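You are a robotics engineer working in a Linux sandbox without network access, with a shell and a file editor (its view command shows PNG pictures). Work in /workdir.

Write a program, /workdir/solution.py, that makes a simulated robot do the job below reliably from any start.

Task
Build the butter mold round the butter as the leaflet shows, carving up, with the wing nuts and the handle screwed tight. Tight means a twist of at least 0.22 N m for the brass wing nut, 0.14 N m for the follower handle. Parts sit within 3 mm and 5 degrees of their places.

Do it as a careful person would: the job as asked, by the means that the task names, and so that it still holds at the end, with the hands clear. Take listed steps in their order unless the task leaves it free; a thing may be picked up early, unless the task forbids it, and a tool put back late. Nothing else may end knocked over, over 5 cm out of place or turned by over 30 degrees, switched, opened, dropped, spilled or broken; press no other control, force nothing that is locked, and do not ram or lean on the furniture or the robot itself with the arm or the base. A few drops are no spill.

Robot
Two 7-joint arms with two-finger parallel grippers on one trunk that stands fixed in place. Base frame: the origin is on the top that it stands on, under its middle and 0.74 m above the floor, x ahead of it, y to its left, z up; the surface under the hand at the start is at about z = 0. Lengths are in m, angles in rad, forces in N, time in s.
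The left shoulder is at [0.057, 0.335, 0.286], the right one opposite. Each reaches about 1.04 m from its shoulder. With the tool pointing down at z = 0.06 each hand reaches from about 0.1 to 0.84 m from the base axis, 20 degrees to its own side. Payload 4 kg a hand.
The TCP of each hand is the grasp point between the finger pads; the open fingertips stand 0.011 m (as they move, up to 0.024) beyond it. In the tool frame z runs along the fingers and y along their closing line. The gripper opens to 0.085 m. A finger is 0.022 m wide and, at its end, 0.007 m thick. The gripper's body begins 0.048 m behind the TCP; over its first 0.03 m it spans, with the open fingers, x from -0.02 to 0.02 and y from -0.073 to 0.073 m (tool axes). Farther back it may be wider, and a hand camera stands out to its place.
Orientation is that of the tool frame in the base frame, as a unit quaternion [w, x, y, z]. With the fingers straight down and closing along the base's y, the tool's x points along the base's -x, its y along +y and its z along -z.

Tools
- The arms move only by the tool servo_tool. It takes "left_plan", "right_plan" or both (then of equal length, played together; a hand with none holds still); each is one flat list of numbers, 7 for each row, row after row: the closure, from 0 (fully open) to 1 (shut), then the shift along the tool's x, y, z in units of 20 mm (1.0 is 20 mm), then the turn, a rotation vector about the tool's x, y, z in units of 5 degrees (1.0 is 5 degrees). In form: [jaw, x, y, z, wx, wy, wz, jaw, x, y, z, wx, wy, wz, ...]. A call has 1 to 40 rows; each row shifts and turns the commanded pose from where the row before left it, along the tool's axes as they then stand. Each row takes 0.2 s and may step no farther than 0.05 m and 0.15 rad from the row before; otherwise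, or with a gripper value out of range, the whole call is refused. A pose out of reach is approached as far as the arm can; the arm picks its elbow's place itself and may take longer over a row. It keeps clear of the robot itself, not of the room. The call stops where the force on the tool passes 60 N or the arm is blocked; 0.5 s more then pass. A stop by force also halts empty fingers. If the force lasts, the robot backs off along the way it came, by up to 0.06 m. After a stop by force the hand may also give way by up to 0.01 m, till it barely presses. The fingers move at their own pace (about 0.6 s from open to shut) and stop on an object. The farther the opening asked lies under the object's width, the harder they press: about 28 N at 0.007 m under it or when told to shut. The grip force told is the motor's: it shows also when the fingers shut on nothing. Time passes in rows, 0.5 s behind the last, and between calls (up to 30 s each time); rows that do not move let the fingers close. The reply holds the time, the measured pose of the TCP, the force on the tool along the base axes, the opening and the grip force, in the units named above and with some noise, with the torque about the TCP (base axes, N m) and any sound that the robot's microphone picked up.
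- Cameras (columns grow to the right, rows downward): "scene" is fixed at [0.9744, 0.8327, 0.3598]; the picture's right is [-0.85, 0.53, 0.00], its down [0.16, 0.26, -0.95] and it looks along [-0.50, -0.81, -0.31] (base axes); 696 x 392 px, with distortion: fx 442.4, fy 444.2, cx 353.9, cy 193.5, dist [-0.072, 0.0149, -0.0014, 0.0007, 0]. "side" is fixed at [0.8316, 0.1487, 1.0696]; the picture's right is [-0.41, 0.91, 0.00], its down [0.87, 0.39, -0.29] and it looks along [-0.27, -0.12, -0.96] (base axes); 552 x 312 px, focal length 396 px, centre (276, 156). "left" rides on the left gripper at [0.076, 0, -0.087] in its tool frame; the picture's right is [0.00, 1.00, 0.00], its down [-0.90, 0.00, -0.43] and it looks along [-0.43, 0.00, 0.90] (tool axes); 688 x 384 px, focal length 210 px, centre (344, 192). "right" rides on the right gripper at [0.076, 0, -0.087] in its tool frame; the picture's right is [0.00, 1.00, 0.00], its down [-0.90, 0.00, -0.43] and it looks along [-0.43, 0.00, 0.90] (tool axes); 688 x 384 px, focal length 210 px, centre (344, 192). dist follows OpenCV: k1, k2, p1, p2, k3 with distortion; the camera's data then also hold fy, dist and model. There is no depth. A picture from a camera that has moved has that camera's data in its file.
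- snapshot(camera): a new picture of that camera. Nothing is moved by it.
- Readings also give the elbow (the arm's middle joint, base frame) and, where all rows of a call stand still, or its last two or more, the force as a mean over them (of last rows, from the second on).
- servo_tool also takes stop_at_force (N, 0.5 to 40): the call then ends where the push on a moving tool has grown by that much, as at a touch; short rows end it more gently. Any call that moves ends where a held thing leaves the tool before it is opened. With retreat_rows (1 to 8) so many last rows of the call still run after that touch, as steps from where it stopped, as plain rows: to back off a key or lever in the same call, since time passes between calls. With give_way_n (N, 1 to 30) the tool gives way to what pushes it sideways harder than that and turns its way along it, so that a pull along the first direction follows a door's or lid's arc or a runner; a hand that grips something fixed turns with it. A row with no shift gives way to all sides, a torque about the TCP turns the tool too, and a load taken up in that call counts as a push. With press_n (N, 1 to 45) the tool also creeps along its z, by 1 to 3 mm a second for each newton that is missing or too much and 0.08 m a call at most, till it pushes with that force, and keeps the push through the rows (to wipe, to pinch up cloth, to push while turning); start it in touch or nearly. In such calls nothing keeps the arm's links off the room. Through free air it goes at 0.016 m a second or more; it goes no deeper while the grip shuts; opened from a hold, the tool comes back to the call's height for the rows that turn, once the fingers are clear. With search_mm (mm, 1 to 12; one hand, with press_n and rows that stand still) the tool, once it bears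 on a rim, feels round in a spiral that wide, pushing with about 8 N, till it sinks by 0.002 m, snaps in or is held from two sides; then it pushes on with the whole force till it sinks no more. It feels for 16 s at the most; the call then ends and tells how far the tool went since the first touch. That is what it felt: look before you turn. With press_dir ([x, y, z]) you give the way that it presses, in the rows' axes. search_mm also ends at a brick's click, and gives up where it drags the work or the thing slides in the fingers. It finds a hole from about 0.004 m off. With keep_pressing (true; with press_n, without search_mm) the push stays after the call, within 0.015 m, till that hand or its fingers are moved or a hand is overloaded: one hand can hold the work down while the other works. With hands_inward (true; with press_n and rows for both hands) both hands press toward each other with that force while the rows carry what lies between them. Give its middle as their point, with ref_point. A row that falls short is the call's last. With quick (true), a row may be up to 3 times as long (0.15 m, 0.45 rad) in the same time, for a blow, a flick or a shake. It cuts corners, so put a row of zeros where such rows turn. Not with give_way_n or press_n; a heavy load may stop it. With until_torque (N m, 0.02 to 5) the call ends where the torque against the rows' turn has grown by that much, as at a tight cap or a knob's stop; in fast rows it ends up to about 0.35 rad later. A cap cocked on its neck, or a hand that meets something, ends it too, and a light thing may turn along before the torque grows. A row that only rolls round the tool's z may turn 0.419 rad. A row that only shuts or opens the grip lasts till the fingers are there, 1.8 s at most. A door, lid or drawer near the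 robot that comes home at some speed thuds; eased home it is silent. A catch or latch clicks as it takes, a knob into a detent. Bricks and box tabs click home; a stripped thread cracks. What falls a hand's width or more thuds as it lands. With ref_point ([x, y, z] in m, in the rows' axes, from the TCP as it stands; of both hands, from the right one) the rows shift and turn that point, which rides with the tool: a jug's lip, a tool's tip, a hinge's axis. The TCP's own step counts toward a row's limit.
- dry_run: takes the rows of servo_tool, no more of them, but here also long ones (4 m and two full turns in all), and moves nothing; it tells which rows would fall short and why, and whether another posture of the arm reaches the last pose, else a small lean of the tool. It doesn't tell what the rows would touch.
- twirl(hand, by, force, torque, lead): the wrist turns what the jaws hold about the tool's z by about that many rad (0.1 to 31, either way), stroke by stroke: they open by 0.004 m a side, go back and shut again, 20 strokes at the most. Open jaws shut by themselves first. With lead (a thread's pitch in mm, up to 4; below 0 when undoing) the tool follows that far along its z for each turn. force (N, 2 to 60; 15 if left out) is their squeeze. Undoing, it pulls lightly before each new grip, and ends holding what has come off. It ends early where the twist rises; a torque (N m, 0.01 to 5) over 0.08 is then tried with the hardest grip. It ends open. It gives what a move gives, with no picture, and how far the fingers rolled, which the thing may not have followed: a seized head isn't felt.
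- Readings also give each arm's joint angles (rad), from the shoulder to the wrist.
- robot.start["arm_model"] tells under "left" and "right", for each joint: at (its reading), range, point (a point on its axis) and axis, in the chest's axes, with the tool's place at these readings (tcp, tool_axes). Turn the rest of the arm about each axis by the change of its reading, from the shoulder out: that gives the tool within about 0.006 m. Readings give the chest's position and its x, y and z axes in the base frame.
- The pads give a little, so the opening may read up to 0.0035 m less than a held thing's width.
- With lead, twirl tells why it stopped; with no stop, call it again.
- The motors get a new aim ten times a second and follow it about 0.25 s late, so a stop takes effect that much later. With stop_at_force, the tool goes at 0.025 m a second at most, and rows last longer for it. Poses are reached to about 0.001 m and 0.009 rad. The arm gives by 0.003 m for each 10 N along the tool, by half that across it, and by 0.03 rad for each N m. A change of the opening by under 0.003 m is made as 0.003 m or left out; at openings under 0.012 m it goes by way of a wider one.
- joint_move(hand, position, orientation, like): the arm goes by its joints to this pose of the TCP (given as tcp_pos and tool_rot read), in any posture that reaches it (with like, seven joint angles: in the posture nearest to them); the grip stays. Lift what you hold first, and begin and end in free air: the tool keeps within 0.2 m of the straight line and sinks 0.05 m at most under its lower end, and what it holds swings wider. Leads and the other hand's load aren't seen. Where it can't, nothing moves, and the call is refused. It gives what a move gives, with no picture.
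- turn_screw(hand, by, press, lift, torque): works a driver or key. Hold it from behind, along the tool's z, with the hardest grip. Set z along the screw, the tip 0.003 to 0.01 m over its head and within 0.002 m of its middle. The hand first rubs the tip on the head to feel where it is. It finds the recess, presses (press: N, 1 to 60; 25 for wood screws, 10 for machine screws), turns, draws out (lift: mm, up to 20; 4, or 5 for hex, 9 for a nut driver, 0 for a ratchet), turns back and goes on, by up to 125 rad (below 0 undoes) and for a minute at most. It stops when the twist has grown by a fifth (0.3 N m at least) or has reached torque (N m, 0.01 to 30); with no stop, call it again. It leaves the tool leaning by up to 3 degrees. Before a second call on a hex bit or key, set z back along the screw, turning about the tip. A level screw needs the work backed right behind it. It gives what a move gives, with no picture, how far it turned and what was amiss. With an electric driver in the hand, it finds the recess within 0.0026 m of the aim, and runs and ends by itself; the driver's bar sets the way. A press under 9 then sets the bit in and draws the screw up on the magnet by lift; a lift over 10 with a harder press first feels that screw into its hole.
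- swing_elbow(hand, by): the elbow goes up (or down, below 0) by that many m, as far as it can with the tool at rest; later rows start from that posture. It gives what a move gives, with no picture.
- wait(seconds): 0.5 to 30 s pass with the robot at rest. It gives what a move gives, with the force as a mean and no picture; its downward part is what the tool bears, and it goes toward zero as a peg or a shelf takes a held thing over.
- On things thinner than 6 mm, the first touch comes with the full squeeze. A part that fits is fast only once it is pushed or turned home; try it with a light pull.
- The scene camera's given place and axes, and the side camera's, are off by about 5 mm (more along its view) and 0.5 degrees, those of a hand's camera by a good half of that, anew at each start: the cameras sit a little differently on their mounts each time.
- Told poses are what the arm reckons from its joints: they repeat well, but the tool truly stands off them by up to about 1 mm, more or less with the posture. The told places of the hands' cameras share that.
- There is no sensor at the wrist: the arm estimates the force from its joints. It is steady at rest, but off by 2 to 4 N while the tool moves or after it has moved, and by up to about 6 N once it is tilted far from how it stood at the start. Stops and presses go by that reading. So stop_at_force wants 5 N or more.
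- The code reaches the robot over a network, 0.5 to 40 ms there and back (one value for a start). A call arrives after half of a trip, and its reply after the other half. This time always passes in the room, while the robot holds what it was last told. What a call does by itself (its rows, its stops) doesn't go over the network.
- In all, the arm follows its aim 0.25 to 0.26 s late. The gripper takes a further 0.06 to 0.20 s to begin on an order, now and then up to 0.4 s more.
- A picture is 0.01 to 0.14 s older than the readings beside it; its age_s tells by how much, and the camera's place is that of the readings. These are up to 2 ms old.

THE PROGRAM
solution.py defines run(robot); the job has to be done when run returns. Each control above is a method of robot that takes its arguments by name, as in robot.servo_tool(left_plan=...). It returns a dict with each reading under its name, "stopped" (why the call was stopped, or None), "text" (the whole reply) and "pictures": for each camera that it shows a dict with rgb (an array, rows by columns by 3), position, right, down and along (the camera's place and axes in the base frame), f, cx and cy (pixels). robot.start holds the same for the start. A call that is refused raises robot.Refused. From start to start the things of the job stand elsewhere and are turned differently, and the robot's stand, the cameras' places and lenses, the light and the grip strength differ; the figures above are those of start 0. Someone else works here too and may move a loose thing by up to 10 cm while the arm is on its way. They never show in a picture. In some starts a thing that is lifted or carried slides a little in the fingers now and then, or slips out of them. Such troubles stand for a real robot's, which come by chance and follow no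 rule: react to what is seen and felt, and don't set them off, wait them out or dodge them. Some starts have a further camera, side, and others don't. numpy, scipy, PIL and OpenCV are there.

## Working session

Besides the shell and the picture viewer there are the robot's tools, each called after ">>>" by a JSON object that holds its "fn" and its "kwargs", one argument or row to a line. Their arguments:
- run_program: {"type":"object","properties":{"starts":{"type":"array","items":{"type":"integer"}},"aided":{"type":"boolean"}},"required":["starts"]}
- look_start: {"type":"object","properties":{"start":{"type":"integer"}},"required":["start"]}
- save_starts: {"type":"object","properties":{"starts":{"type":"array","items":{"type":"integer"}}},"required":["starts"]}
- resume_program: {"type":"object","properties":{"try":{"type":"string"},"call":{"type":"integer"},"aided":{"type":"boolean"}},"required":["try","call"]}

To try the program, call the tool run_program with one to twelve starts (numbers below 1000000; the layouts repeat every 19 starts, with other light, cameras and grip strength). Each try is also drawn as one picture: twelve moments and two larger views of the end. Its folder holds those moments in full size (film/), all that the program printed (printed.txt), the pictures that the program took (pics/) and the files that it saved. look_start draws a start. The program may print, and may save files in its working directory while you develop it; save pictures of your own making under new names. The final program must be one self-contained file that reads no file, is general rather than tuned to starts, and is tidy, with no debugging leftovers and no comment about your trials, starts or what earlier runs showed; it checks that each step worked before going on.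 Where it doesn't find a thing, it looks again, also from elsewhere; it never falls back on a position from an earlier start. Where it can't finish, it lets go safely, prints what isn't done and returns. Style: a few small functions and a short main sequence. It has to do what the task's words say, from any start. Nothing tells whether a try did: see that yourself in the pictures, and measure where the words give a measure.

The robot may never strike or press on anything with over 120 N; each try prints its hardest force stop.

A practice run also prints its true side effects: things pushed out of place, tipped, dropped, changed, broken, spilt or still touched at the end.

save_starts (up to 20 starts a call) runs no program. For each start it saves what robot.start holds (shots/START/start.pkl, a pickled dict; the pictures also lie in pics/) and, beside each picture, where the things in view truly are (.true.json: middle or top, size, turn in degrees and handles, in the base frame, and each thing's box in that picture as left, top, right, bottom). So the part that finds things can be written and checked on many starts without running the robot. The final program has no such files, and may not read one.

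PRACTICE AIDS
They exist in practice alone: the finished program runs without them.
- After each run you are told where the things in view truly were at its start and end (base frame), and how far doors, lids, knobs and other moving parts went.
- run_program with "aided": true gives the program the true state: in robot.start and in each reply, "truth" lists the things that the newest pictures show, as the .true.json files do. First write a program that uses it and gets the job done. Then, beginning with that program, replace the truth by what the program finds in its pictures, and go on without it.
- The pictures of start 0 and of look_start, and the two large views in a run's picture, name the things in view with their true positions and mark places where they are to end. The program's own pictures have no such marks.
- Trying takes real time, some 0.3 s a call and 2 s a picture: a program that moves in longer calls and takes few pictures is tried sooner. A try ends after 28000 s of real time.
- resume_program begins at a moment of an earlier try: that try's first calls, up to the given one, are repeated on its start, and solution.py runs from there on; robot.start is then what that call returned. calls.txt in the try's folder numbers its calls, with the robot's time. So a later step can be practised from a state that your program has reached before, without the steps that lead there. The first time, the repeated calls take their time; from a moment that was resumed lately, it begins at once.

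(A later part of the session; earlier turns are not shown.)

>>> {"fn": "run_program", "kwargs": {
  "starts": [129,132,141,143,157,158,159,161,163,164,166,168],
  "aided": true
}}

```text
start 129: the program ran to its end; ended at 2499 s after 1228 calls; force stops 0; side effects: none; picture: runs/034_start129/film.png
truly, at the start (base frame, m): mold base middle [0.468, 0.031, 0.062], turned 57.0 degrees; carved plate middle [0.385, 0.275, 0.018], turned 90.0 degrees; butter block middle [0.575, -0.31, 0.03], turned 110.0 degrees; side board middle [0.375, -0.25, 0.046], turned 90.0 degrees; end board middle [0.49, -0.31, 0.039], turned 90.0 degrees; yoke middle [0.425, 0.382, 0.02], turned 90.0 degrees; side board middle [0.43, -0.25, 0.046], turned 90.0 degrees; end board middle [0.49, -0.19, 0.039], turned 90.0 degrees; yoke middle [0.425, 0.432, 0.02], turned 90.0 degrees; follower board middle [0.48, 0.275, 0.025], turned 90.0 degrees; brass wing nut middle [0.58, 0.245, 0.014], turned 90.0 degrees; brass wing nut middle [0.582, 0.356, 0.012], turned 69.0 degrees; follower handle middle [0.514, 0.505, 0.015], turned 79.0 degrees; enamel tray middle [0.485, 0.33, 0.008], turned 90.0 degrees; enamel tray middle [0.485, -0.25, 0.01], turned 90.0 degrees; butter mold leaflet middle [0.186, -0.018, 0.133], turned 85.0 degrees
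truly, at the end (base frame, m): mold base middle [0.468, 0.029, 0.062], turned 57.0 degrees; carved plate middle [0.469, 0.03, 0.036], turned 57.0 degrees; butter block middle [0.468, 0.029, 0.068], turned -124.0 degrees; side board middle [0.439, 0.049, 0.058], turned -123.0 degrees; end board middle [0.432, -0.026, 0.065], turned 147.0 degrees; yoke middle [0.514, 0.099, 0.1], turned 57.0 degrees; side board middle [0.498, 0.011, 0.058], turned 57.0 degrees; end board middle [0.506, 0.085, 0.065], turned 146.0 degrees; yoke middle [0.424, -0.04, 0.1], turned 57.0 degrees; follower board middle [0.462, 0.074, 0.123], turned 76.0 degrees; brass wing nut middle [0.514, 0.099, 0.126], turned -148.0 degrees; brass wing nut middle [0.423, -0.04, 0.126], turned 20.0 degrees; follower handle middle [0.58, 0.242, 0.031], turned 70.0 degrees; enamel tray middle [0.486, 0.33, 0.008], turned 90.0 degrees; enamel tray middle [0.485, -0.25, 0.01], turned 90.0 degrees; yellow t-shirt middle [0.163, -0.436, 0.034], its own corners (two of the hem, then the upper outer ends) [[0.163, -0.367, 0.002], [0.163, -0.424, 0.001], [0.07, -0.465, 0.001], [0.245, -0.377, 0.005]], the middle of its top edge [0.158, -0.527, 0.002], 21% lying open
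Setback: the left arm stopped in row 2 (left hand): the held thing left the tool; the commanded pose is now the measured one.
Setback: the way to the handle's seat is not clear.
Setback: the way to the handle's seat is not clear.
Setback: the way to the handle's seat is not clear.
Setback: the way to the handle's seat is not clear.
Setback: the left arm stopped in row 1 (left hand): the held thing left the tool; the commanded pose is now the measured one.
Setback: the way to the handle's seat is not clear.
Setback: the way to the handle's seat is not clear.
Setback: the way to the handle's seat is not clear.
FAILED Trouble('the handle could not be added')
[]

start 132: the program ran to its end; ended at 1514 s after 847 calls; force stops 0; side effects: none; picture: runs/034_start132/film.png
truly, at the start (base frame, m): mold base middle [0.426, 0.045, 0.062], turned 170.0 degrees; carved plate middle [0.385, 0.225, 0.018], turned 90.0 degrees; butter block middle [0.575, -0.359, 0.03], turned -76.0 degrees; side board middle [0.361, -0.299, 0.046], turned 93.0 degrees; end board middle [0.479, -0.352, 0.039], turned 93.0 degrees; yoke middle [0.54, 0.439, 0.018], turned 0.0 degrees; side board middle [0.416, -0.296, 0.046], turned 93.0 degrees; end board middle [0.473, -0.233, 0.039], turned 93.0 degrees; yoke middle [0.595, 0.449, 0.018], turned 167.0 degrees; follower board middle [0.48, 0.225, 0.025], turned 90.0 degrees; brass wing nut middle [0.58, 0.195, 0.014], turned 90.0 degrees; brass wing nut middle [0.375, 0.399, 0.012], turned -23.0 degrees; follower handle middle [0.438, 0.393, 0.019], turned -6.0 degrees; enamel tray middle [0.485, 0.28, 0.008], turned 90.0 degrees; enamel tray middle [0.471, -0.293, 0.01], turned 93.0 degrees; butter mold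 leaflet middle [0.185, -0.024, 0.133], turned 91.0 degrees
truly, at the end (base frame, m): mold base middle [0.421, 0.048, 0.062], turned 164.0 degrees; carved plate middle [0.421, 0.048, 0.036], turned 165.0 degrees; butter block middle [0.421, 0.047, 0.068], turned -15.0 degrees; side board middle [0.412, 0.014, 0.058], turned -16.0 degrees; end board middle [0.485, 0.03, 0.065], turned 75.0 degrees; yoke middle [0.342, 0.07, 0.1], turned -15.0 degrees; side board middle [0.43, 0.082, 0.058], turned 164.0 degrees; end board middle [0.356, 0.065, 0.065], turned 75.0 degrees; yoke middle [0.501, 0.026, 0.1], turned -15.0 degrees; follower board middle [0.421, 0.049, 0.107], turned 163.0 degrees; brass wing nut middle [0.342, 0.07, 0.126], turned -175.0 degrees; brass wing nut middle [0.501, 0.026, 0.126], turned 18.0 degrees; follower handle middle [0.421, 0.049, 0.137], turned -89.0 degrees; enamel tray middle [0.471, -0.293, 0.01], turned 93.0 degrees; enamel tray middle [0.487, 0.279, 0.008], turned 90.0 degrees; yellow t-shirt middle [0.163, -0.487, 0.034], its own corners (two of the hem, then the upper outer ends) [[0.163, -0.417, 0.002], [0.163, -0.474, 0.001], [0.069, -0.515, 0.001], [0.245, -0.427, 0.005]], the middle of its top edge [0.158, -0.578, 0.002], 21% lying open
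Setback: the left arm stopped in row 21 (left hand): the held thing left the tool; the commanded pose is now the measured one.
[]

start 141: the program ran to its end; ended at 2373 s after 1144 calls; force stops 0; side effects: none; picture: runs/034_start141/film.png
truly, at the start (base frame, m): mold base middle [0.51, 0.0, 0.062], turned 27.0 degrees; carved plate middle [0.435, 0.225, 0.018], turned 90.0 degrees; butter block middle [0.643, -0.306, 0.03], turned 87.0 degrees; side board middle [0.444, -0.294, 0.046], turned 87.0 degrees; end board middle [0.555, -0.361, 0.039], turned 87.0 degrees; yoke middle [0.475, 0.332, 0.02], turned 90.0 degrees; side board middle [0.499, -0.297, 0.046], turned 87.0 degrees; end board middle [0.562, -0.241, 0.039], turned 87.0 degrees; yoke middle [0.516, 0.449, 0.016], turned -77.0 degrees; follower board middle [0.53, 0.225, 0.025], turned 90.0 degrees; brass wing nut middle [0.63, 0.195, 0.014], turned 90.0 degrees; brass wing nut middle [0.631, 0.418, 0.015], turned -45.0 degrees; follower handle middle [0.595, 0.33, 0.019], turned 48.0 degrees; butter mold leaflet middle [0.245, -0.04, 0.133], turned 88.0 degrees; enamel tray middle [0.554, -0.301, 0.01], turned 87.0 degrees; enamel tray middle [0.535, 0.28, 0.008], turned 90.0 degrees
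truly, at the end (base frame, m): mold base middle [0.51, 0.0, 0.062], turned 26.0 degrees; carved plate middle [0.51, 0.0, 0.036], turned -154.0 degrees; butter block middle [0.511, 0.0, 0.068], turned -153.0 degrees; side board middle [0.495, 0.031, 0.058], turned -153.0 degrees; end board middle [0.45, -0.028, 0.065], turned 116.0 degrees; yoke middle [0.585, 0.037, 0.1], turned 27.0 degrees; side board middle [0.526, -0.032, 0.058], turned 27.0 degrees; end board middle [0.57, 0.029, 0.065], turned 116.0 degrees; yoke middle [0.436, -0.038, 0.1], turned -153.0 degrees; follower board middle [0.53, 0.225, 0.025], turned 90.0 degrees; brass wing nut middle [0.585, 0.037, 0.126], turned -155.0 degrees; brass wing nut middle [0.631, 0.418, 0.015], turned -45.0 degrees; follower handle middle [0.598, 0.327, 0.019], turned -20.0 degrees; enamel tray middle [0.553, -0.301, 0.01], turned 87.0 degrees; enamel tray middle [0.535, 0.28, 0.008], turned 90.0 degrees; yellow t-shirt middle [0.213, -0.487, 0.034], its own corners (two of the hem, then the upper outer ends) [[0.213, -0.417, 0.002], [0.213, -0.474, 0.001], [0.119, -0.515, 0.001], [0.295, -0.427, 0.005]], the middle of its top edge [0.208, -0.578, 0.002], 21% lying open
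Setback: the fingers met something at the wing nut.
Setback: no wing nut is to be seen.
Setback: no wing nut is to be seen.
Setback: no wing nut is to be seen.
Setback: no wing nut is to be seen.
Setback: the fingers met something at the wing nut.
Setback: the fingers met something at the wing nut.
Setback: no wing nut is to be seen.
FAILED Trouble('the wing nut could not be added')
[]

start 143: the program ran to its end; ended at 1260 s after 720 calls; force stops 0; side effects: none; picture: runs/034_start143/film.png
truly, at the start (base frame, m): mold base middle [0.431, -0.039, 0.062], turned -152.0 degrees; carved plate middle [0.392, 0.174, 0.018], turned 90.0 degrees; butter block middle [0.58, -0.377, 0.03], turned -93.0 degrees; side board middle [0.379, -0.344, 0.046], turned 89.0 degrees; end board middle [0.493, -0.406, 0.039], turned 89.0 degrees; yoke middle [0.545, 0.243, 0.02], turned -3.0 degrees; side board middle [0.434, -0.345, 0.046], turned 89.0 degrees; end board middle [0.495, -0.286, 0.039], turned 89.0 degrees; yoke middle [0.513, 0.381, 0.018], turned -179.0 degrees; follower board middle [0.487, 0.174, 0.025], turned 90.0 degrees; brass wing nut middle [0.587, 0.144, 0.014], turned 90.0 degrees; brass wing nut middle [0.441, 0.28, 0.012], turned 153.0 degrees; follower handle middle [0.404, 0.394, 0.015], turned 170.0 degrees; enamel tray middle [0.489, -0.346, 0.01], turned 89.0 degrees; butter mold leaflet middle [0.182, -0.065, 0.133], turned 90.0 degrees; enamel tray middle [0.492, 0.229, 0.008], turned 90.0 degrees
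truly, at the end (base frame, m): mold base middle [0.432, -0.038, 0.062], turned -152.0 degrees; carved plate middle [0.431, -0.039, 0.036], turned -152.0 degrees; butter block middle [0.432, -0.039, 0.068], turned 28.0 degrees; side board middle [0.415, -0.008, 0.058], turned -152.0 degrees; end board middle [0.372, -0.07, 0.065], turned 118.0 degrees; yoke middle [0.505, 0.0, 0.1], turned 28.0 degrees; side board middle [0.448, -0.069, 0.058], turned 28.0 degrees; end board middle [0.49, -0.007, 0.065], turned 118.0 degrees; yoke middle [0.359, -0.078, 0.1], turned -152.0 degrees; follower board middle [0.431, -0.039, 0.107], turned 27.0 degrees; brass wing nut middle [0.505, 0.0, 0.126], turned -153.0 degrees; brass wing nut middle [0.358, -0.077, 0.126], turned 1.0 degrees; follower handle middle [0.431, -0.039, 0.137], turned -107.0 degrees; enamel tray middle [0.488, -0.346, 0.01], turned 89.0 degrees; enamel tray middle [0.493, 0.228, 0.008], turned 90.0 degrees; yellow t-shirt middle [0.163, -0.537, 0.034], its own corners (two of the hem, then the upper outer ends) [[0.163, -0.467, 0.002], [0.163, -0.524, 0.001], [0.069, -0.565, 0.001], [0.245, -0.477, 0.005]], the middle of its top edge [0.158, -0.628, 0.002], 21% lying open
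[]

start 157: the program crashed; ended at 2135 s after 734 calls; force stops 0; side effects: none; picture: runs/034_start157/film.png
truly, at the start (base frame, m): mold base middle [0.467, -0.061, 0.062], turned 79.0 degrees; carved plate middle [0.435, 0.175, 0.018], turned 90.0 degrees; butter block middle [0.625, -0.35, 0.03], turned 90.0 degrees; side board middle [0.425, -0.35, 0.046], turned 90.0 degrees; end board middle [0.54, -0.41, 0.039], turned 90.0 degrees; yoke middle [0.48, 0.343, 0.018], turned -152.0 degrees; side board middle [0.48, -0.35, 0.046], turned 90.0 degrees; end board middle [0.54, -0.29, 0.039], turned 90.0 degrees; yoke middle [0.573, 0.391, 0.018], turned -165.0 degrees; follower board middle [0.53, 0.175, 0.025], turned 90.0 degrees; brass wing nut middle [0.63, 0.145, 0.014], turned 90.0 degrees; brass wing nut middle [0.63, 0.215, 0.014], turned 90.0 degrees; follower handle middle [0.599, 0.271, 0.019], turned 100.0 degrees; enamel tray middle [0.535, -0.35, 0.01], turned 90.0 degrees; butter mold leaflet middle [0.246, -0.047, 0.133], turned 86.0 degrees; enamel tray middle [0.535, 0.23, 0.008], turned 90.0 degrees
truly, at the end (base frame, m): mold base middle [0.47, -0.059, 0.062], turned 78.0 degrees; carved plate middle [0.401, 0.054, 0.024], turned -11.0 degrees; butter block middle [0.625, -0.35, 0.03], turned 90.0 degrees; side board middle [0.425, -0.35, 0.046], turned 90.0 degrees; end board middle [0.54, -0.41, 0.039], turned 90.0 degrees; yoke middle [0.48, 0.343, 0.018], turned -152.0 degrees; side board middle [0.48, -0.35, 0.046], turned 90.0 degrees; end board middle [0.54, -0.29, 0.039], turned 90.0 degrees; yoke middle [0.573, 0.391, 0.018], turned -165.0 degrees; follower board middle [0.521, 0.195,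 0.025], turned 88.0 degrees; brass wing nut middle [0.63, 0.145, 0.014], turned 90.0 degrees; brass wing nut middle [0.63, 0.215, 0.014], turned 90.0 degrees; follower handle middle [0.603, 0.273, 0.019], turned 32.0 degrees; enamel tray middle [0.535, -0.35, 0.01], turned 90.0 degrees; enamel tray middle [0.535, 0.23, 0.008], turned 90.0 degrees; yellow t-shirt middle [0.213, -0.536, 0.034], its own corners (two of the hem, then the upper outer ends) [[0.213, -0.467, 0.002], [0.213, -0.524, 0.001], [0.12, -0.565, 0.001], [0.295, -0.477, 0.005]], the middle of its top edge [0.208, -0.627, 0.002], 21% lying open
Setback: the plate is not in its seat.
Setback: no plate is to be seen.
Setback: the plate does not go in.
Setback: the plate does not go in.
Setback: the plate does not go in.
Setback: the plate does not go in.
Setback: the plate does not go in.
Setback: the plate does not go in.
FAILED Trouble('the plate could not be added')
Traceback (most recent call last):
  File "solution.py", line 1506, in run
    for arm in bench.arms: bench.withdraw(arm)
                           ~~~~~~~~~~~~~~^^^^^
  File "solution.py", line 824, in withdraw
    arm.travel(rest, self.headroom)
    ~~~~~~~~~~^^^^^^^^^^^^^^^^^^^^^
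  File "solution.py", line 720, in travel
    self.move(*over, goal)
    ~~~~~~~~~^^^^^^^^^^^^^
  File "solution.py", line 694, in move
    raise Trouble(f"the {self.side} arm {self.reading['stopped'] or 'fell short'}")
<run_path>.Trouble: the left arm fell short

start 158: the program ran to its end; ended at 2464 s after 1166 calls; force stops 0; side effects: none; picture: runs/034_start158/film.png
truly, at the start (base frame, m): mold base middle [0.491, -0.012, 0.062], turned 44.0 degrees; carved plate middle [0.45, 0.215, 0.018], turned 92.0 degrees; butter block middle [0.638, -0.26, 0.03], turned -76.0 degrees; side board middle [0.433, -0.296, 0.046], turned 89.0 degrees; end board middle [0.547, -0.357, 0.039], turned 89.0 degrees; yoke middle [0.486, 0.323, 0.02], turned 92.0 degrees; side board middle [0.488, -0.296, 0.046], turned 89.0 degrees; end board middle [0.548, -0.237, 0.039], turned 89.0 degrees; yoke middle [0.478, 0.448, 0.016], turned 99.0 degrees; follower board middle [0.545, 0.218, 0.025], turned 92.0 degrees; brass wing nut middle [0.646, 0.192, 0.014], turned 92.0 degrees; brass wing nut middle [0.597, 0.247, 0.012], turned 78.0 degrees; follower handle middle [0.639, 0.39, 0.019], turned 165.0 degrees; enamel tray middle [0.548, 0.273, 0.008], turned 92.0 degrees; butter mold leaflet middle [0.23, 0.006, 0.133], turned 99.0 degrees; enamel tray middle [0.543, -0.297, 0.01], turned 89.0 degrees
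truly, at the end (base frame, m): mold base middle [0.491, -0.012, 0.062], turned 44.0 degrees; carved plate middle [0.492, -0.012, 0.036], turned 44.0 degrees; butter block middle [0.493, -0.01, 0.068], turned 44.0 degrees; side board middle [0.467, 0.014, 0.058], turned -136.0 degrees; end board middle [0.443, -0.058, 0.065], turned 134.0 degrees; yoke middle [0.551, 0.046, 0.1], turned 44.0 degrees; side board middle [0.516, -0.037, 0.058], turned 44.0 degrees; end board middle [0.538, 0.036, 0.065], turned 134.0 degrees; yoke middle [0.467, 0.539, 0.009], turned -85.0 degrees; follower board middle [0.545, 0.218, 0.025], turned 92.0 degrees; brass wing nut middle [0.646, 0.192, 0.014], turned 92.0 degrees; brass wing nut middle [0.598, 0.249, 0.011], turned 78.0 degrees; follower handle middle [0.64, 0.394, 0.019], turned 97.0 degrees; enamel tray middle [0.542, -0.297, 0.01], turned 89.0 degrees; enamel tray middle [0.548, 0.273, 0.008], turned 92.0 degrees; yellow t-shirt middle [0.213, -0.486, 0.034], its own corners (two of the hem, then the upper outer ends) [[0.213, -0.417, 0.002], [0.213, -0.474, 0.001], [0.12, -0.515, 0.001], [0.295, -0.427, 0.005]], the middle of its top edge [0.208, -0.577, 0.002], 21% lying open
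Setback: the yoke is not where it was.
Setback: no yoke is to be seen.
Setback: no yoke is to be seen.
Setback: no yoke is to be seen.
Setback: no yoke is to be seen.
Setback: no yoke is to be seen.
Setback: no yoke is to be seen.
Setback: no yoke is to be seen.
FAILED Trouble('the yoke could not be added')
[]

start 159: the program ran to its end; ended at 1375 s after 783 calls; force stops 0; side effects: none; picture: runs/034_start159/film.png
truly, at the start (base frame, m): mold base middle [0.484, -0.059, 0.062], turned -99.0 degrees; carved plate middle [0.458, 0.172, 0.018], turned 94.0 degrees; butter block middle [0.593, -0.412, 0.03], turned -91.0 degrees; side board middle [0.425, -0.35, 0.046], turned 90.0 degrees; end board middle [0.54, -0.41, 0.039], turned 90.0 degrees; yoke middle [0.49, 0.282, 0.02], turned 94.0 degrees; side board middle [0.48, -0.35, 0.046], turned 90.0 degrees; end board middle [0.54, -0.29, 0.039], turned 90.0 degrees; yoke middle [0.563, 0.377, 0.018], turned 113.0 degrees; follower board middle [0.552, 0.179, 0.025], turned 94.0 degrees; brass wing nut middle [0.654, 0.156, 0.014], turned 94.0 degrees; brass wing nut middle [0.644, 0.249, 0.012], turned 142.0 degrees; follower handle middle [0.638, 0.201, 0.019], turned -82.0 degrees; enamel tray middle [0.535, -0.35, 0.01], turned 90.0 degrees; enamel tray middle [0.554, 0.234, 0.008], turned 94.0 degrees; butter mold leaflet middle [0.25, -0.086, 0.133], turned 96.0 degrees
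truly, at the end (base frame, m): mold base middle [0.486, -0.06, 0.062], turned -99.0 degrees; carved plate middle [0.486, -0.06, 0.036], turned 81.0 degrees; butter block middle [0.488, -0.059, 0.068], turned 81.0 degrees; side board middle [0.452, -0.055, 0.058], turned -99.0 degrees; end board middle [0.479, -0.129, 0.065], turned 176.0 degrees; yoke middle [0.5, 0.022, 0.1], turned 82.0 degrees; side board middle [0.521, -0.065, 0.058], turned 80.0 degrees; end board middle [0.499, 0.006, 0.065], turned 170.0 degrees; yoke middle [0.472, -0.142, 0.1], turned 81.0 degrees; follower board middle [0.487, -0.058, 0.107], turned 79.0 degrees; brass wing nut middle [0.5, 0.022, 0.126], turned -158.0 degrees; brass wing nut middle [0.472, -0.142, 0.126], turned -179.0 degrees; follower handle middle [0.487, -0.058, 0.137], turned -74.0 degrees; enamel tray middle [0.535, -0.35, 0.01], turned 90.0 degrees; enamel tray middle [0.554, 0.234, 0.008], turned 94.0 degrees; yellow t-shirt middle [0.213, -0.536, 0.034], its own corners (two of the hem, then the upper outer ends) [[0.213, -0.467, 0.002], [0.213, -0.524, 0.001], [0.12, -0.565, 0.001], [0.295, -0.477, 0.005]], the middle of its top edge [0.208, -0.627, 0.002], 21% lying open
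Setback: the left arm stopped in row 8 (left hand): the held thing left the tool; the commanded pose is now the measured one.
['a end board is not seen in its seat']

start 161: the program ran to its end; ended at 1199 s after 693 calls; force stops 0; side effects: none; picture: runs/034_start161/film.png
truly, at the start (base frame, m): mold base middle [0.498, -0.028, 0.062], turned -7.0 degrees; carved plate middle [0.435, 0.225, 0.018], turned 90.0 degrees; butter block middle [0.655, -0.262, 0.03], turned 105.0 degrees; side board middle [0.454, -0.286, 0.046], turned 88.0 degrees; end board middle [0.567, -0.35, 0.039], turned 88.0 degrees; yoke middle [0.632, 0.438, 0.018], turned 25.0 degrees; side board middle [0.509, -0.288, 0.046], turned 88.0 degrees; end board middle [0.57, -0.23, 0.039], turned 88.0 degrees; yoke middle [0.481, 0.365, 0.02], turned -97.0 degrees; follower board middle [0.53, 0.225, 0.025], turned 90.0 degrees; brass wing nut middle [0.63, 0.195, 0.014], turned 90.0 degrees; brass wing nut middle [0.564, 0.435, 0.008], turned 164.0 degrees; follower handle middle [0.594, 0.281, 0.019], turned -61.0 degrees; butter mold leaflet middle [0.23, -0.049, 0.133], turned 90.0 degrees; enamel tray middle [0.535, 0.28, 0.008], turned 90.0 degrees; enamel tray middle [0.564, -0.289, 0.01], turned 88.0 degrees
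truly, at the end (base frame, m): mold base middle [0.5, -0.029, 0.062], turned -8.0 degrees; carved plate middle [0.5, -0.03, 0.036], turned 172.0 degrees; butter block middle [0.501, -0.03, 0.068], turned 173.0 degrees; side board middle [0.496, -0.064, 0.058], turned -7.0 degrees; end board middle [0.566, -0.038, 0.065], turned 83.0 degrees; yoke middle [0.582, -0.04, 0.1], turned -7.0 degrees; side board middle [0.504, 0.005, 0.058], turned 173.0 degrees; end board middle [0.434, -0.019, 0.065], turned 82.0 degrees; yoke middle [0.418, -0.019, 0.1], turned 173.0 degrees; follower board middle [0.499, -0.029, 0.107], turned 172.0 degrees; brass wing nut middle [0.418, -0.018, 0.126], turned -168.0 degrees; brass wing nut middle [0.582, -0.04, 0.126], turned 28.0 degrees; follower handle middle [0.499, -0.029, 0.137], turned -101.0 degrees; enamel tray middle [0.563, -0.289, 0.01], turned 88.0 degrees; enamel tray middle [0.536, 0.279, 0.008], turned 90.0 degrees; yellow t-shirt middle [0.213, -0.486, 0.034], its own corners (two of the hem, then the upper outer ends) [[0.213, -0.417, 0.002], [0.213, -0.474, 0.001], [0.12, -0.515, 0.001], [0.295, -0.427, 0.005]], the middle of its top edge [0.208, -0.577, 0.002], 21% lying open
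[]

start 163: the program ran to its end; ended at 1451 s after 813 calls; force stops 0; side effects: none; picture: runs/034_start163/film.png
truly, at the start (base frame, m): mold base middle [0.542, -0.081, 0.062], turned -26.0 degrees; carved plate middle [0.435, 0.125, 0.018], turned 90.0 degrees; butter block middle [0.635, -0.366, 0.03], turned 99.0 degrees; side board middle [0.437, -0.397, 0.046], turned 99.0 degrees; end board middle [0.56, -0.438, 0.039], turned 99.0 degrees; yoke middle [0.475, 0.232, 0.02], turned 90.0 degrees; side board middle [0.491, -0.388, 0.046], turned 99.0 degrees; end board middle [0.542, -0.32, 0.039], turned 99.0 degrees; yoke middle [0.595, 0.293, 0.02], turned 79.0 degrees; follower board middle [0.53, 0.125, 0.025], turned 90.0 degrees; brass wing nut middle [0.63, 0.095, 0.014], turned 90.0 degrees; brass wing nut middle [0.511, 0.347, 0.008], turned 88.0 degrees; follower handle middle [0.602, 0.185, 0.019], turned 68.0 degrees; enamel tray middle [0.535, 0.18, 0.008], turned 90.0 degrees; butter mold leaflet middle [0.241, -0.106, 0.133], turned 93.0 degrees; enamel tray middle [0.546, -0.38, 0.01], turned 99.0 degrees
truly, at the end (base frame, m): mold base middle [0.543, -0.082, 0.062], turned -26.0 degrees; carved plate middle [0.544, -0.082, 0.036], turned 154.0 degrees; butter block middle [0.544, -0.083, 0.068], turned 155.0 degrees; side board middle [0.528, -0.114, 0.058], turned -26.0 degrees; end board middle [0.604, -0.111, 0.065], turned 65.0 degrees; yoke middle [0.468, -0.047, 0.1], turned -25.0 degrees; side board middle [0.558, -0.051, 0.058], turned 154.0 degrees; end board middle [0.484, -0.053, 0.065], turned 64.0 degrees; yoke middle [0.617, -0.118, 0.1], turned -25.0 degrees; follower board middle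 [0.543, -0.082, 0.107], turned 153.0 degrees; brass wing nut middle [0.468, -0.046, 0.126], turned -157.0 degrees; brass wing nut middle [0.618, -0.118, 0.126], turned 77.0 degrees; follower handle middle [0.543, -0.082, 0.137], turned -84.0 degrees; enamel tray middle [0.546, -0.38, 0.01], turned 99.0 degrees; yellow t-shirt middle [0.213, -0.587, 0.034], its own corners (two of the hem, then the upper outer ends) [[0.213, -0.517, 0.002], [0.213, -0.574, 0.001], [0.119, -0.615, 0.001], [0.295, -0.527, 0.005]], the middle of its top edge [0.207, -0.678, 0.002], 21% lying open; enamel tray middle [0.535, 0.18, 0.008], turned 90.0 degrees
Setback: the left arm stopped in row 4 (left hand): the held thing left the tool; the commanded pose is now the measured one.
Setback: the left arm stopped in row 1 (left hand): the held thing left the tool; the commanded pose is now the measured one.
[]

start 164: the program ran to its end; ended at 1220 s after 693 calls; force stops 0; side effects: none; picture: runs/034_start164/film.png
truly, at the start (base frame, m): mold base middle [0.557, -0.011, 0.062], turned 30.0 degrees; carved plate middle [0.435, 0.225, 0.018], turned 90.0 degrees; butter block middle [0.647, -0.285, 0.03], turned 93.0 degrees; side board middle [0.447, -0.295, 0.046], turned 93.0 degrees; end board middle [0.565, -0.349, 0.039], turned 93.0 degrees; yoke middle [0.475, 0.332, 0.02], turned 90.0 degrees; side board middle [0.502, -0.292, 0.046], turned 93.0 degrees; end board middle [0.559, -0.229, 0.039], turned 93.0 degrees; yoke middle [0.565, 0.442, 0.018], turned -165.0 degrees; follower board middle [0.53, 0.225, 0.025], turned 90.0 degrees; brass wing nut middle [0.63, 0.195, 0.014], turned 90.0 degrees; brass wing nut middle [0.506, 0.393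, 0.012], turned -172.0 degrees; follower handle middle [0.624, 0.26, 0.019], turned 0.0 degrees; enamel tray middle [0.557, -0.289, 0.01], turned 93.0 degrees; butter mold leaflet middle [0.229, -0.002, 0.133], turned 86.0 degrees; enamel tray middle [0.535, 0.28, 0.008], turned 90.0 degrees
truly, at the end (base frame, m): mold base middle [0.558, -0.011, 0.062], turned 29.0 degrees; carved plate middle [0.558, -0.011, 0.036], turned -151.0 degrees; butter block middle [0.559, -0.009, 0.068], turned -150.0 degrees; side board middle [0.542, 0.02, 0.058], turned -151.0 degrees; end board middle [0.5, -0.042, 0.065], turned 119.0 degrees; yoke middle [0.631, 0.03, 0.1], turned 30.0 degrees; side board middle [0.576, -0.041, 0.058], turned 29.0 degrees; end board middle [0.617, 0.024, 0.065], turned 121.0 degrees; yoke middle [0.487, -0.051, 0.1], turned -151.0 degrees; follower board middle [0.559, -0.01, 0.107], turned -151.0 degrees; brass wing nut middle [0.631, 0.03, 0.126], turned -148.0 degrees; brass wing nut middle [0.486, -0.051, 0.126], turned 14.0 degrees; follower handle middle [0.559, -0.01, 0.137], turned -107.0 degrees; enamel tray middle [0.557, -0.289, 0.01], turned 93.0 degrees; enamel tray middle [0.535, 0.28, 0.008], turned 90.0 degrees; yellow t-shirt middle [0.213, -0.487, 0.034], its own corners (two of the hem, then the upper outer ends) [[0.213, -0.417, 0.002], [0.213, -0.474, 0.001], [0.119, -0.515, 0.001], [0.295, -0.427, 0.005]], the middle of its top edge [0.208, -0.578, 0.002], 21% lying open
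[]

start 166: the program ran to its end; ended at 2896 s after 1412 calls; force stops 0; side effects: none; picture: runs/034_start166/film.png
truly, at the start (base frame, m): mold base middle [0.459, 0.044, 0.062], turned -120.0 degrees; carved plate middle [0.435, 0.275, 0.018], turned 90.0 degrees; butter block middle [0.632, -0.259, 0.03], turned -100.0 degrees; side board middle [0.411, -0.252, 0.046], turned 93.0 degrees; end board middle [0.529, -0.306, 0.039], turned 93.0 degrees; yoke middle [0.613, 0.5, 0.016], turned 85.0 degrees; side board middle [0.466, -0.249, 0.046], turned 93.0 degrees; end board middle [0.523, -0.186, 0.039], turned 93.0 degrees; yoke middle [0.422, 0.432, 0.018], turned 70.0 degrees; follower board middle [0.53, 0.275, 0.025], turned 90.0 degrees; brass wing nut middle [0.63, 0.245, 0.014], turned 90.0 degrees; brass wing nut middle [0.577, 0.382, 0.012], turned -125.0 degrees; follower handle middle [0.523, 0.41, 0.019], turned -68.0 degrees; butter mold leaflet middle [0.236, -0.016, 0.133], turned 91.0 degrees; enamel tray middle [0.521, -0.246, 0.01], turned 93.0 degrees; enamel tray middle [0.535, 0.33, 0.008], turned 90.0 degrees
truly, at the end (base frame, m): mold base middle [0.46, 0.043, 0.062], turned -120.0 degrees; carved plate middle [0.46, 0.042, 0.036], turned 60.0 degrees; butter block middle [0.46, 0.043, 0.068], turned 61.0 degrees; side board middle [0.43, 0.06, 0.058], turned -120.0 degrees; end board middle [0.428, -0.016, 0.065], turned 150.0 degrees; yoke middle [0.419, -0.029, 0.1], turned 60.0 degrees; side board middle [0.491, 0.026, 0.058], turned 60.0 degrees; end board middle [0.494, 0.1, 0.065], turned 150.0 degrees; yoke middle [0.502, 0.115, 0.1], turned 61.0 degrees; follower board middle [0.494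, 0.163, 0.071], turned 97.0 degrees; brass wing nut middle [0.501, 0.115, 0.126], turned -136.0 degrees; brass wing nut middle [0.419, -0.029, 0.126], turned 11.0 degrees; follower handle middle [0.519, 0.408, 0.019], turned -136.0 degrees; enamel tray middle [0.535, 0.33, 0.008], turned 90.0 degrees; enamel tray middle [0.521, -0.246, 0.01], turned 93.0 degrees; yellow t-shirt middle [0.213, -0.437, 0.034], its own corners (two of the hem, then the upper outer ends) [[0.213, -0.367, 0.002], [0.213, -0.424, 0.001], [0.119, -0.465, 0.001], [0.295, -0.377, 0.005]], the middle of its top edge [0.208, -0.528, 0.002], 21% lying open
Setback: the wing nut is not where it was.
Setback: the left arm stopped in row 9 (left hand): the held thing left the tool; the commanded pose is now the measured one.
Setback: no follower is to be seen.
Setback: no follower is to be seen.
Setback: no follower is to be seen.
Setback: no follower is to be seen.
Setback: no follower is to be seen.
Setback: no follower is to be seen.
Setback: no follower is to be seen.
FAILED Trouble('the follower could not be added')
[]

start 168: the program ran to its end; ended at 1208 s after 698 calls; force stops 0; side effects: none; picture: runs/034_start168/film.png
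truly, at the start (base frame, m): mold base middle [0.547, 0.003, 0.062], turned -177.0 degrees; carved plate middle [0.435, 0.225, 0.018], turned 90.0 degrees; butter block middle [0.608, -0.25, 0.03], turned -64.0 degrees; side board middle [0.425, -0.3, 0.046], turned 90.0 degrees; end board middle [0.54, -0.36, 0.039], turned 90.0 degrees; yoke middle [0.475, 0.332, 0.02], turned 90.0 degrees; side board middle [0.48, -0.3, 0.046], turned 90.0 degrees; end board middle [0.54, -0.24, 0.039], turned 90.0 degrees; yoke middle [0.643, 0.431, 0.018], turned 124.0 degrees; follower board middle [0.53, 0.225, 0.025], turned 90.0 degrees; brass wing nut middle [0.63, 0.195, 0.014], turned 90.0 degrees; brass wing nut middle [0.606, 0.286, 0.012], turned -115.0 degrees; follower handle middle [0.645, 0.351, 0.019], turned 0.0 degrees; butter mold leaflet middle [0.229, -0.034, 0.133], turned 83.0 degrees; enamel tray middle [0.535, 0.28, 0.008], turned 90.0 degrees; enamel tray middle [0.535, -0.3, 0.01], turned 90.0 degrees
truly, at the end (base frame, m): mold base middle [0.548, 0.002, 0.062], turned -177.0 degrees; carved plate middle [0.548, 0.002, 0.036], turned -178.0 degrees; butter block middle [0.55, 0.002, 0.068], turned 3.0 degrees; side board middle [0.547, 0.037, 0.058], turned -177.0 degrees; end board middle [0.482, -0.002, 0.065], turned 93.0 degrees; yoke middle [0.632, 0.005, 0.1], turned 2.0 degrees; side board middle [0.55, -0.033, 0.058], turned 3.0 degrees; end board middle [0.616, 0.006, 0.065], turned 93.0 degrees; yoke middle [0.466, -0.003, 0.1], turned 3.0 degrees; follower board middle [0.55, 0.001, 0.107], turned -178.0 degrees; brass wing nut middle [0.631, 0.005, 0.126], turned -159.0 degrees; brass wing nut middle [0.465, -0.002, 0.126],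 turned 7.0 degrees; follower handle middle [0.55, 0.001, 0.137], turned -78.0 degrees; enamel tray middle [0.535, -0.3, 0.01], turned 90.0 degrees; enamel tray middle [0.535, 0.28, 0.008], turned 90.0 degrees; yellow t-shirt middle [0.213, -0.486, 0.034], its own corners (two of the hem, then the upper outer ends) [[0.213, -0.417, 0.002], [0.213, -0.474, 0.001], [0.12, -0.515, 0.001], [0.295, -0.427, 0.005]], the middle of its top edge [0.208, -0.577, 0.002], 21% lying open
[]
```

```bash
cd /workdir; cat lg.py dev.py dv.py at.py tv.py; wc -l runs/034_*/log.txt
```

```text
import sys,re
run=sys.argv[1];a=int(sys.argv[2]) if len(sys.argv)>2 else 0;b=int(sys.argv[3]) if len(sys.argv)>3 else 1e9
skip=sys.argv[4].split(',') if len(sys.argv)>4 else ['trials']
for l in open(f'runs/{run}/log.txt'):
    m=re.match(r'(\d+) (\d+) ',l)
    if m and a<=int(m[1])<=b and not any(k in l for k in skip): print(re.sub(r' +',' ',l).replace('[ ','[').replace('np.float64','').rstrip()[:190])
# ---------------------------------------------------------------- DEV ONLY
import pickle, base64, traceback, zlib
np.set_printoptions(precision=2, suppress=True, linewidth=220)
_N = [0, 0]; _VIEWS = []; _B = [None]; _T = [None]
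def log(*a):
    with open("log.txt", "a") as f:
        print(_N[0], '%d' % _N[1], *[round(float(x), 2) if isinstance(x, (float, np.floating)) else x for x in a], file=f)
class _Robot:
    def __init__(s, r): s.r = r; s.start = r.start; s.Refused = r.Refused
    def __getattr__(s, name):
        def f(**k):
            out = getattr(s.r, name)(**k); _N[0] += 1; _N[1] = out.get('t', _N[1])
            side = k.get("hand") or ("left" if "left_plan" in k else "right" if "right_plan" in k else None)
            with open("calls.log", "a") as fh:
                print(_N[0], name, {a: (len(b) // 7 if "plan" in a else b) for a, b in k.items()}, file=fh, end=" ")
                if side and side + "_tcp_pos" in out:
                    print("p", np.array(out[side + "_tcp_pos"]) * 1000, "F", out[side + "_force"], "T", out[side + "_torque"], "w", round(out[side + "_grip_width"] * 1000, 1), out[side + "_finger_force"],
                          "q7", out[side + "_joint angles"][6], "STOP " + str(out["stopped"]) if out["stopped"] else "", file=fh, end="")
                print(file=fh)
            if name == "snapshot": _T[0] = out.get("truth")
            with open("texts.log", "a") as fh: print("==", _N[0], name, "\n", out.get("text"), file=fh)
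            return out
        return f
def _flat(t):
    return dict(vars(t)) | dict(step=t.step and (*t.step[:5], t.step[5] and tuple(t.step[5]), t.step[6]))
def _state(b):
    return dict(n=_N[0], arms=[{k: v for k, v in vars(a).items() if k not in ("robot", "reading", "held", "grip")} | {"held": b.things.index(a.held) if a.held else None} for a in b.arms],
                loose=[_flat(t) for t in b.loose], mold=[_flat(t) for t in b.mold], rest={k: v for k, v in vars(b).items() if k not in ("arms", "loose", "mold", "failed_grips")})
def _thing(d):
    t = Thing(d["kind"], d["pose"]); vars(t).update(d); t.step = d.get("step") and Step(*d["step"][:5], d["step"][5] and Thread(*d["step"][5]), d["step"][6]); return t
def _restore(b, st):
    b.loose, b.mold = [list(map(_thing, st[k])) for k in ("loose", "mold")]; vars(b).update(st["rest"]); _N[0] = st["n"]
    for a, d in zip(b.arms, st["arms"]):
        vars(a).update(d); a.held = None if d["held"] is None else b.things[d["held"]]
_look = Arm.look
def _logged_look(self):
    v = _look(self)
    pic = dict(v.picture); pic["rgb"] = cv2.imencode(".png", pic["rgb"])[1]
    with open("views.pkl", "ab") as f: pickle.dump(dict(n=_N[0], side=self.side, picture=pic, tool=v.tool, opening=self.opening, state=_state(_B[0]), truth=_T[0]), f)
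    return v
Arm.look = _logged_look
RESUME = None
def run(robot):
    robot = _Robot(robot)
    if "pictures" not in robot.start or "left" not in robot.start["pictures"] or RESUME:
        robot.start = dict(robot.start); robot.start["pictures"] = {s: dict(position=np.zeros(3), right=[1, 0, 0], down=[0, 1, 0], along=[0, 0, 1]) for s in ("left", "right")}
        if "left_tcp_pos" not in robot.start: robot.start.update({k: v for k, v in robot.r.wait(seconds=.5).items() if k != "pictures"}); extra = 1
        else: extra = 0
    bench = _B[0] = Bench(robot); first = 0
    if RESUME:
        first, st = pickle.loads(zlib.decompress(base64.b64decode(RESUME))); _restore(bench, st); _N[0] += extra
    STEPS = [lambda b: b.set_up()] + [lambda b, s=s: do(b, s) for s in LEAFLET] + [inspect]
    try:
        for i in range(first, min(len(STEPS), LAST)):
            log("STEP", i); pickle.dump((i, _state(bench)), open(f"state{i}.pkl", "wb"))
            STEPS[i](bench)
        log("STEP", i + 1); pickle.dump((i + 1, _state(bench)), open(f"state{i + 1}.pkl", "wb"))
    except Exception as e:
        log(traceback.format_exc()); print("FAILED", repr(e))
    if LAST > 12:
        free_hands(bench)
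        for arm in bench.arms: bench.withdraw(arm)
    print(bench.faults)
LAST = 99
import pickle,cv2,numpy as np
from core import *
from mont import mont
from ds import draw
np.set_printoptions(precision=2,suppress=True,linewidth=200)
class Cam: pass
def thing(d):
    t=Thing(d['kind'],d['pose']);vars(t).update(d);return t
def views(run):
    out={}
    with open(f'runs/{run}/views.pkl','rb') as f:
        while True:
            try: e=pickle.load(f)
            except EOFError: break
            st=e['state'];c=Cam();vars(c).update(st['arms'][e['side']=='right'])
            pic=e['picture'];pic['rgb']=cv2.imdecode(pic['rgb'],1)
            v=View(pic,e['tool'],e['opening'],c);v.mold=[thing(d) for d in st['mold']];v.loose=[thing(d) for d in st['loose']];v.things=v.mold+v.loose
            v.held=None if c.held is None else v.things[c.held];v.side=e['side'];v.n=e['n'];v.truth=e.get('truth');v.opening=e['opening'];out[e['n']]=v
    return out
def raw(v,scale=1,box=None):
    im=v.picture['rgb'][...,::-1]
    if box: im=im[box[1]:box[3],box[0]:box[2]]
    return cv2.resize(im,None,fx=scale,fy=scale,interpolation=cv2.INTER_CUBIC)
import sys,re
rows=[]
for l in open(f'runs/{sys.argv[1]}/log.txt'):
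    m=re.match(r'\d+ \d+ +at (\S+) (\S+) (\S+) (\S+)',l)
    if m: rows.append(tuple(map(float,m.groups())))
    elif rows and 'STEP' in l or rows and 'SETBACK' in l:
        free=[r[1] for r in rows[:-20]]
        print(len(rows),'steps, bias %.2f'%(sum(free)/max(1,len(free))),' '.join('%d:%.2f/%.2f'%r[:3] for r in rows[-int(sys.argv[2]) if len(sys.argv)>2 else -14:]));rows=[]
"""tv.py RUN from to kinds: truth of parts in the mold frame at each view (only when changed)"""
from dv import *
import sys
V=views(sys.argv[1]);a,b=int(sys.argv[2]),int(sys.argv[3]);kinds=sys.argv[4].split(',');last=None
for n,v in V.items():
    if a<=n<=b and v.truth:
        base=[t for t in v.truth if t['name']=='mold base']
        if not base: continue
        b_=base[0];Bp=frame(*np.array(b_['centre'][:2])*1000,0,b_['yaw'])
        s=sorted((t['name'],[round(c*1000) for c in t['centre']],apply(inv(Bp),np.array(t['centre'])*1000).round(1).tolist(),t['yaw'],t['tilt']) for t in v.truth if any(k in t['name'] for k in kinds) and np.linalg.norm(np.array(t['centre'][:2])-b_['centre'][:2])<.11)
        if s!=last: print(n,[round(c*1000) for c in b_['centre'][:2]],b_['yaw'],*s)
        last=s
   730 runs/034_start129/log.txt
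   549 runs/034_start132/log.txt
   560 runs/034_start141/log.txt
   494 runs/034_start143/log.txt
   590 runs/034_start157/log.txt
   612 runs/034_start158/log.txt
   521 runs/034_start159/log.txt
   479 runs/034_start161/log.txt
   532 runs/034_start163/log.txt
   477 runs/034_start164/log.txt
   586 runs/034_start166/log.txt
   479 runs/034_start168/log.txt
  6609 total
```

```bash
cd /workdir; grep -n "STEP\|SETBACK" runs/034_start157/log.txt | head -5; python lg.py 034_start157 0 200 trials,found | head -50; echo; python tv.py 034_start157 0 200 plate
```

```text
1:0 0 STEP 0
33:51 88 STEP 1
49:80 171 SETBACK the plate is not in its seat
176:207 434 SETBACK no plate is to be seen
330:371 913 SETBACK the plate does not go in
0 0 STEP 0
38 63 calibrated [-0.66 -1.5 7.62 0.11 0.03 0.14] [467.29 -60.69 0.13 0.01 -0.02 78.89] [(0.95), (0.98), (0.95), (0.96)]
51 88 calibrated [0.62 1.62 0.81 0.19 -0. 0.14] [467.46 -60.6 0.29 0.02 -0.02 79.06] [(0.98), (0.99), (0.96), (0.97)]
51 88 STEP 1
57 130 best 16 7.09 7
60 137 pick plate [434.73 175.18 12.49 -0.6 0.39 89.88] [-0.26 0.18 0.65 -0.12 0.65 -0.1 ] 0.92
62 140 pick gap -0.34 [-0.03 -0.32 0.34 0.05 -0.1 0.04]
63 142 width 55.9 40.2
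65 149 slipped over the seat
71 158 mold [0.57 -0.46 -0.4 0. 0.02 -0.26] 0.87
71 158 sits plate [0.35 -0.16 -0.02 0. 0. 1.33] 0.24
80 171 mold [-0.18 0.17 -0.01 -0. 0. -0.03] 0.91
80 171 sits plate [-0.79 -0.06 -0.03 -0. 0. 0.01] 0.25
80 171 SETBACK the plate is not in its seat
111 215 mold [0.48 -0.03 -0.22 0. 0. 0.3 ] 0.77
143 289 mold [-0.39 0. 0.04 -0. -0. -0.25] 0.84
175 362 mold [-0.12 -0.12 -0.25 0. 0. 0.1 ] 0.79

4 [467, -61] 79.0
71 [468, -61] 79.0 ('carved plate', [404, 8, 28], [55.5, 76.0, 28.0], -10.0, 22)
```

```bash
cd /workdir; for r in 129 141 158 159 166; do echo == $r; grep "STEP\|SETBACK" runs/034_start$r/log.txt | cut -c1-70 | tr '\n' ';'; echo; done
```

```text
== 129
0 0 STEP 0;51 88 STEP 1;64 146 SETBACK the left arm stopped in row 2 (left hand): the held thi;176 384 STEP 2;206 435 STEP 3;239 486 STEP 4;271 544 STEP 5;304 598 STEP 6;337 651 STEP 7;362 692 STEP 8;386 733 STEP 9;516 939 STEP 10;648 1161 STEP 11;677 1212 STEP 12;792 1460 SETBACK the way to the handle's seat is not clear;848 1606 SETBACK the way to the handle's seat is not clear;904 1747 SETBACK the way to the handle's seat is not clear;960 1893 SETBACK the way to the handle's seat is not clear;981 1933 SETBACK the left arm stopped in row 1 (left hand): the held t;1102 2185 SETBACK the way to the handle's seat is not clear;1160 2324 SETBACK the way to the handle's seat is not clear;1218 2467 SETBACK the way to the handle's seat is not clear;    STEPS[i](bench);    STEPS = [lambda b: b.set_up()] + [lambda b, s=s: do(b, s) for s in;
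== 141
0 0 STEP 0;51 90 STEP 1;78 168 STEP 2;106 219 STEP 3;139 270 STEP 4;171 326 STEP 5;204 379 STEP 6;237 431 STEP 7;260 469 STEP 8;283 509 STEP 9;401 700 STEP 10;476 868 SETBACK the fingers met something at the wing nut;605 1124 SETBACK no wing nut is to be seen;733 1418 SETBACK no wing nut is to be seen;861 1709 SETBACK no wing nut is to be seen;989 2001 SETBACK no wing nut is to be seen;1001 2052 SETBACK the fingers met something at the wing nut;1014 2076 SETBACK the fingers met something at the wing nut;1143 2340 SETBACK no wing nut is to be seen;    STEPS[i](bench);    STEPS = [lambda b: b.set_up()] + [lambda b, s=s: do(b, s) for s in;
== 158
0 0 STEP 0;51 88 STEP 1;78 164 STEP 2;108 217 STEP 3;141 268 STEP 4;174 328 STEP 5;207 381 STEP 6;240 434 STEP 7;265 475 STEP 8;274 492 SETBACK the yoke is not where it was;397 735 SETBACK no yoke is to be seen;525 1019 SETBACK no yoke is to be seen;653 1302 SETBACK no yoke is to be seen;781 1583 SETBACK no yoke is to be seen;909 1867 SETBACK no yoke is to be seen;1037 2149 SETBACK no yoke is to be seen;1165 2431 SETBACK no yoke is to be seen;    STEPS[i](bench);    STEPS = [lambda b: b.set_up()] + [lambda b, s=s: do(b, s) for s in;
== 159
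0 0 STEP 0;51 87 STEP 1;78 162 STEP 2;108 216 STEP 3;142 270 STEP 4;175 330 STEP 5;208 383 STEP 6;249 449 STEP 7;272 487 STEP 8;296 527 STEP 9;411 715 STEP 10;426 743 SETBACK the left arm stopped in row 8 (left hand): the held th;634 1107 STEP 11;661 1158 STEP 12;770 1334 STEP 13;782 1353 STEP 14;
== 166
0 0 STEP 0;51 88 STEP 1;78 163 STEP 2;106 214 STEP 3;139 265 STEP 4;172 323 STEP 5;203 374 STEP 6;252 450 STEP 7;277 492 STEP 8;301 533 STEP 9;310 553 SETBACK the wing nut is not where it was;438 787 STEP 10;578 1019 STEP 11;592 1047 SETBACK the left arm stopped in row 9 (left hand): the held t;715 1293 SETBACK no follower is to be seen;831 1554 SETBACK no follower is to be seen;941 1806 SETBACK no follower is to be seen;1057 2068 SETBACK no follower is to be seen;1173 2329 SETBACK no follower is to be seen;1289 2591 SETBACK no follower is to be seen;1411 2862 SETBACK no follower is to be seen;    STEPS[i](bench);    STEPS = [lambda b: b.set_up()] + [lambda b, s=s: do(b, s) for s in;
```

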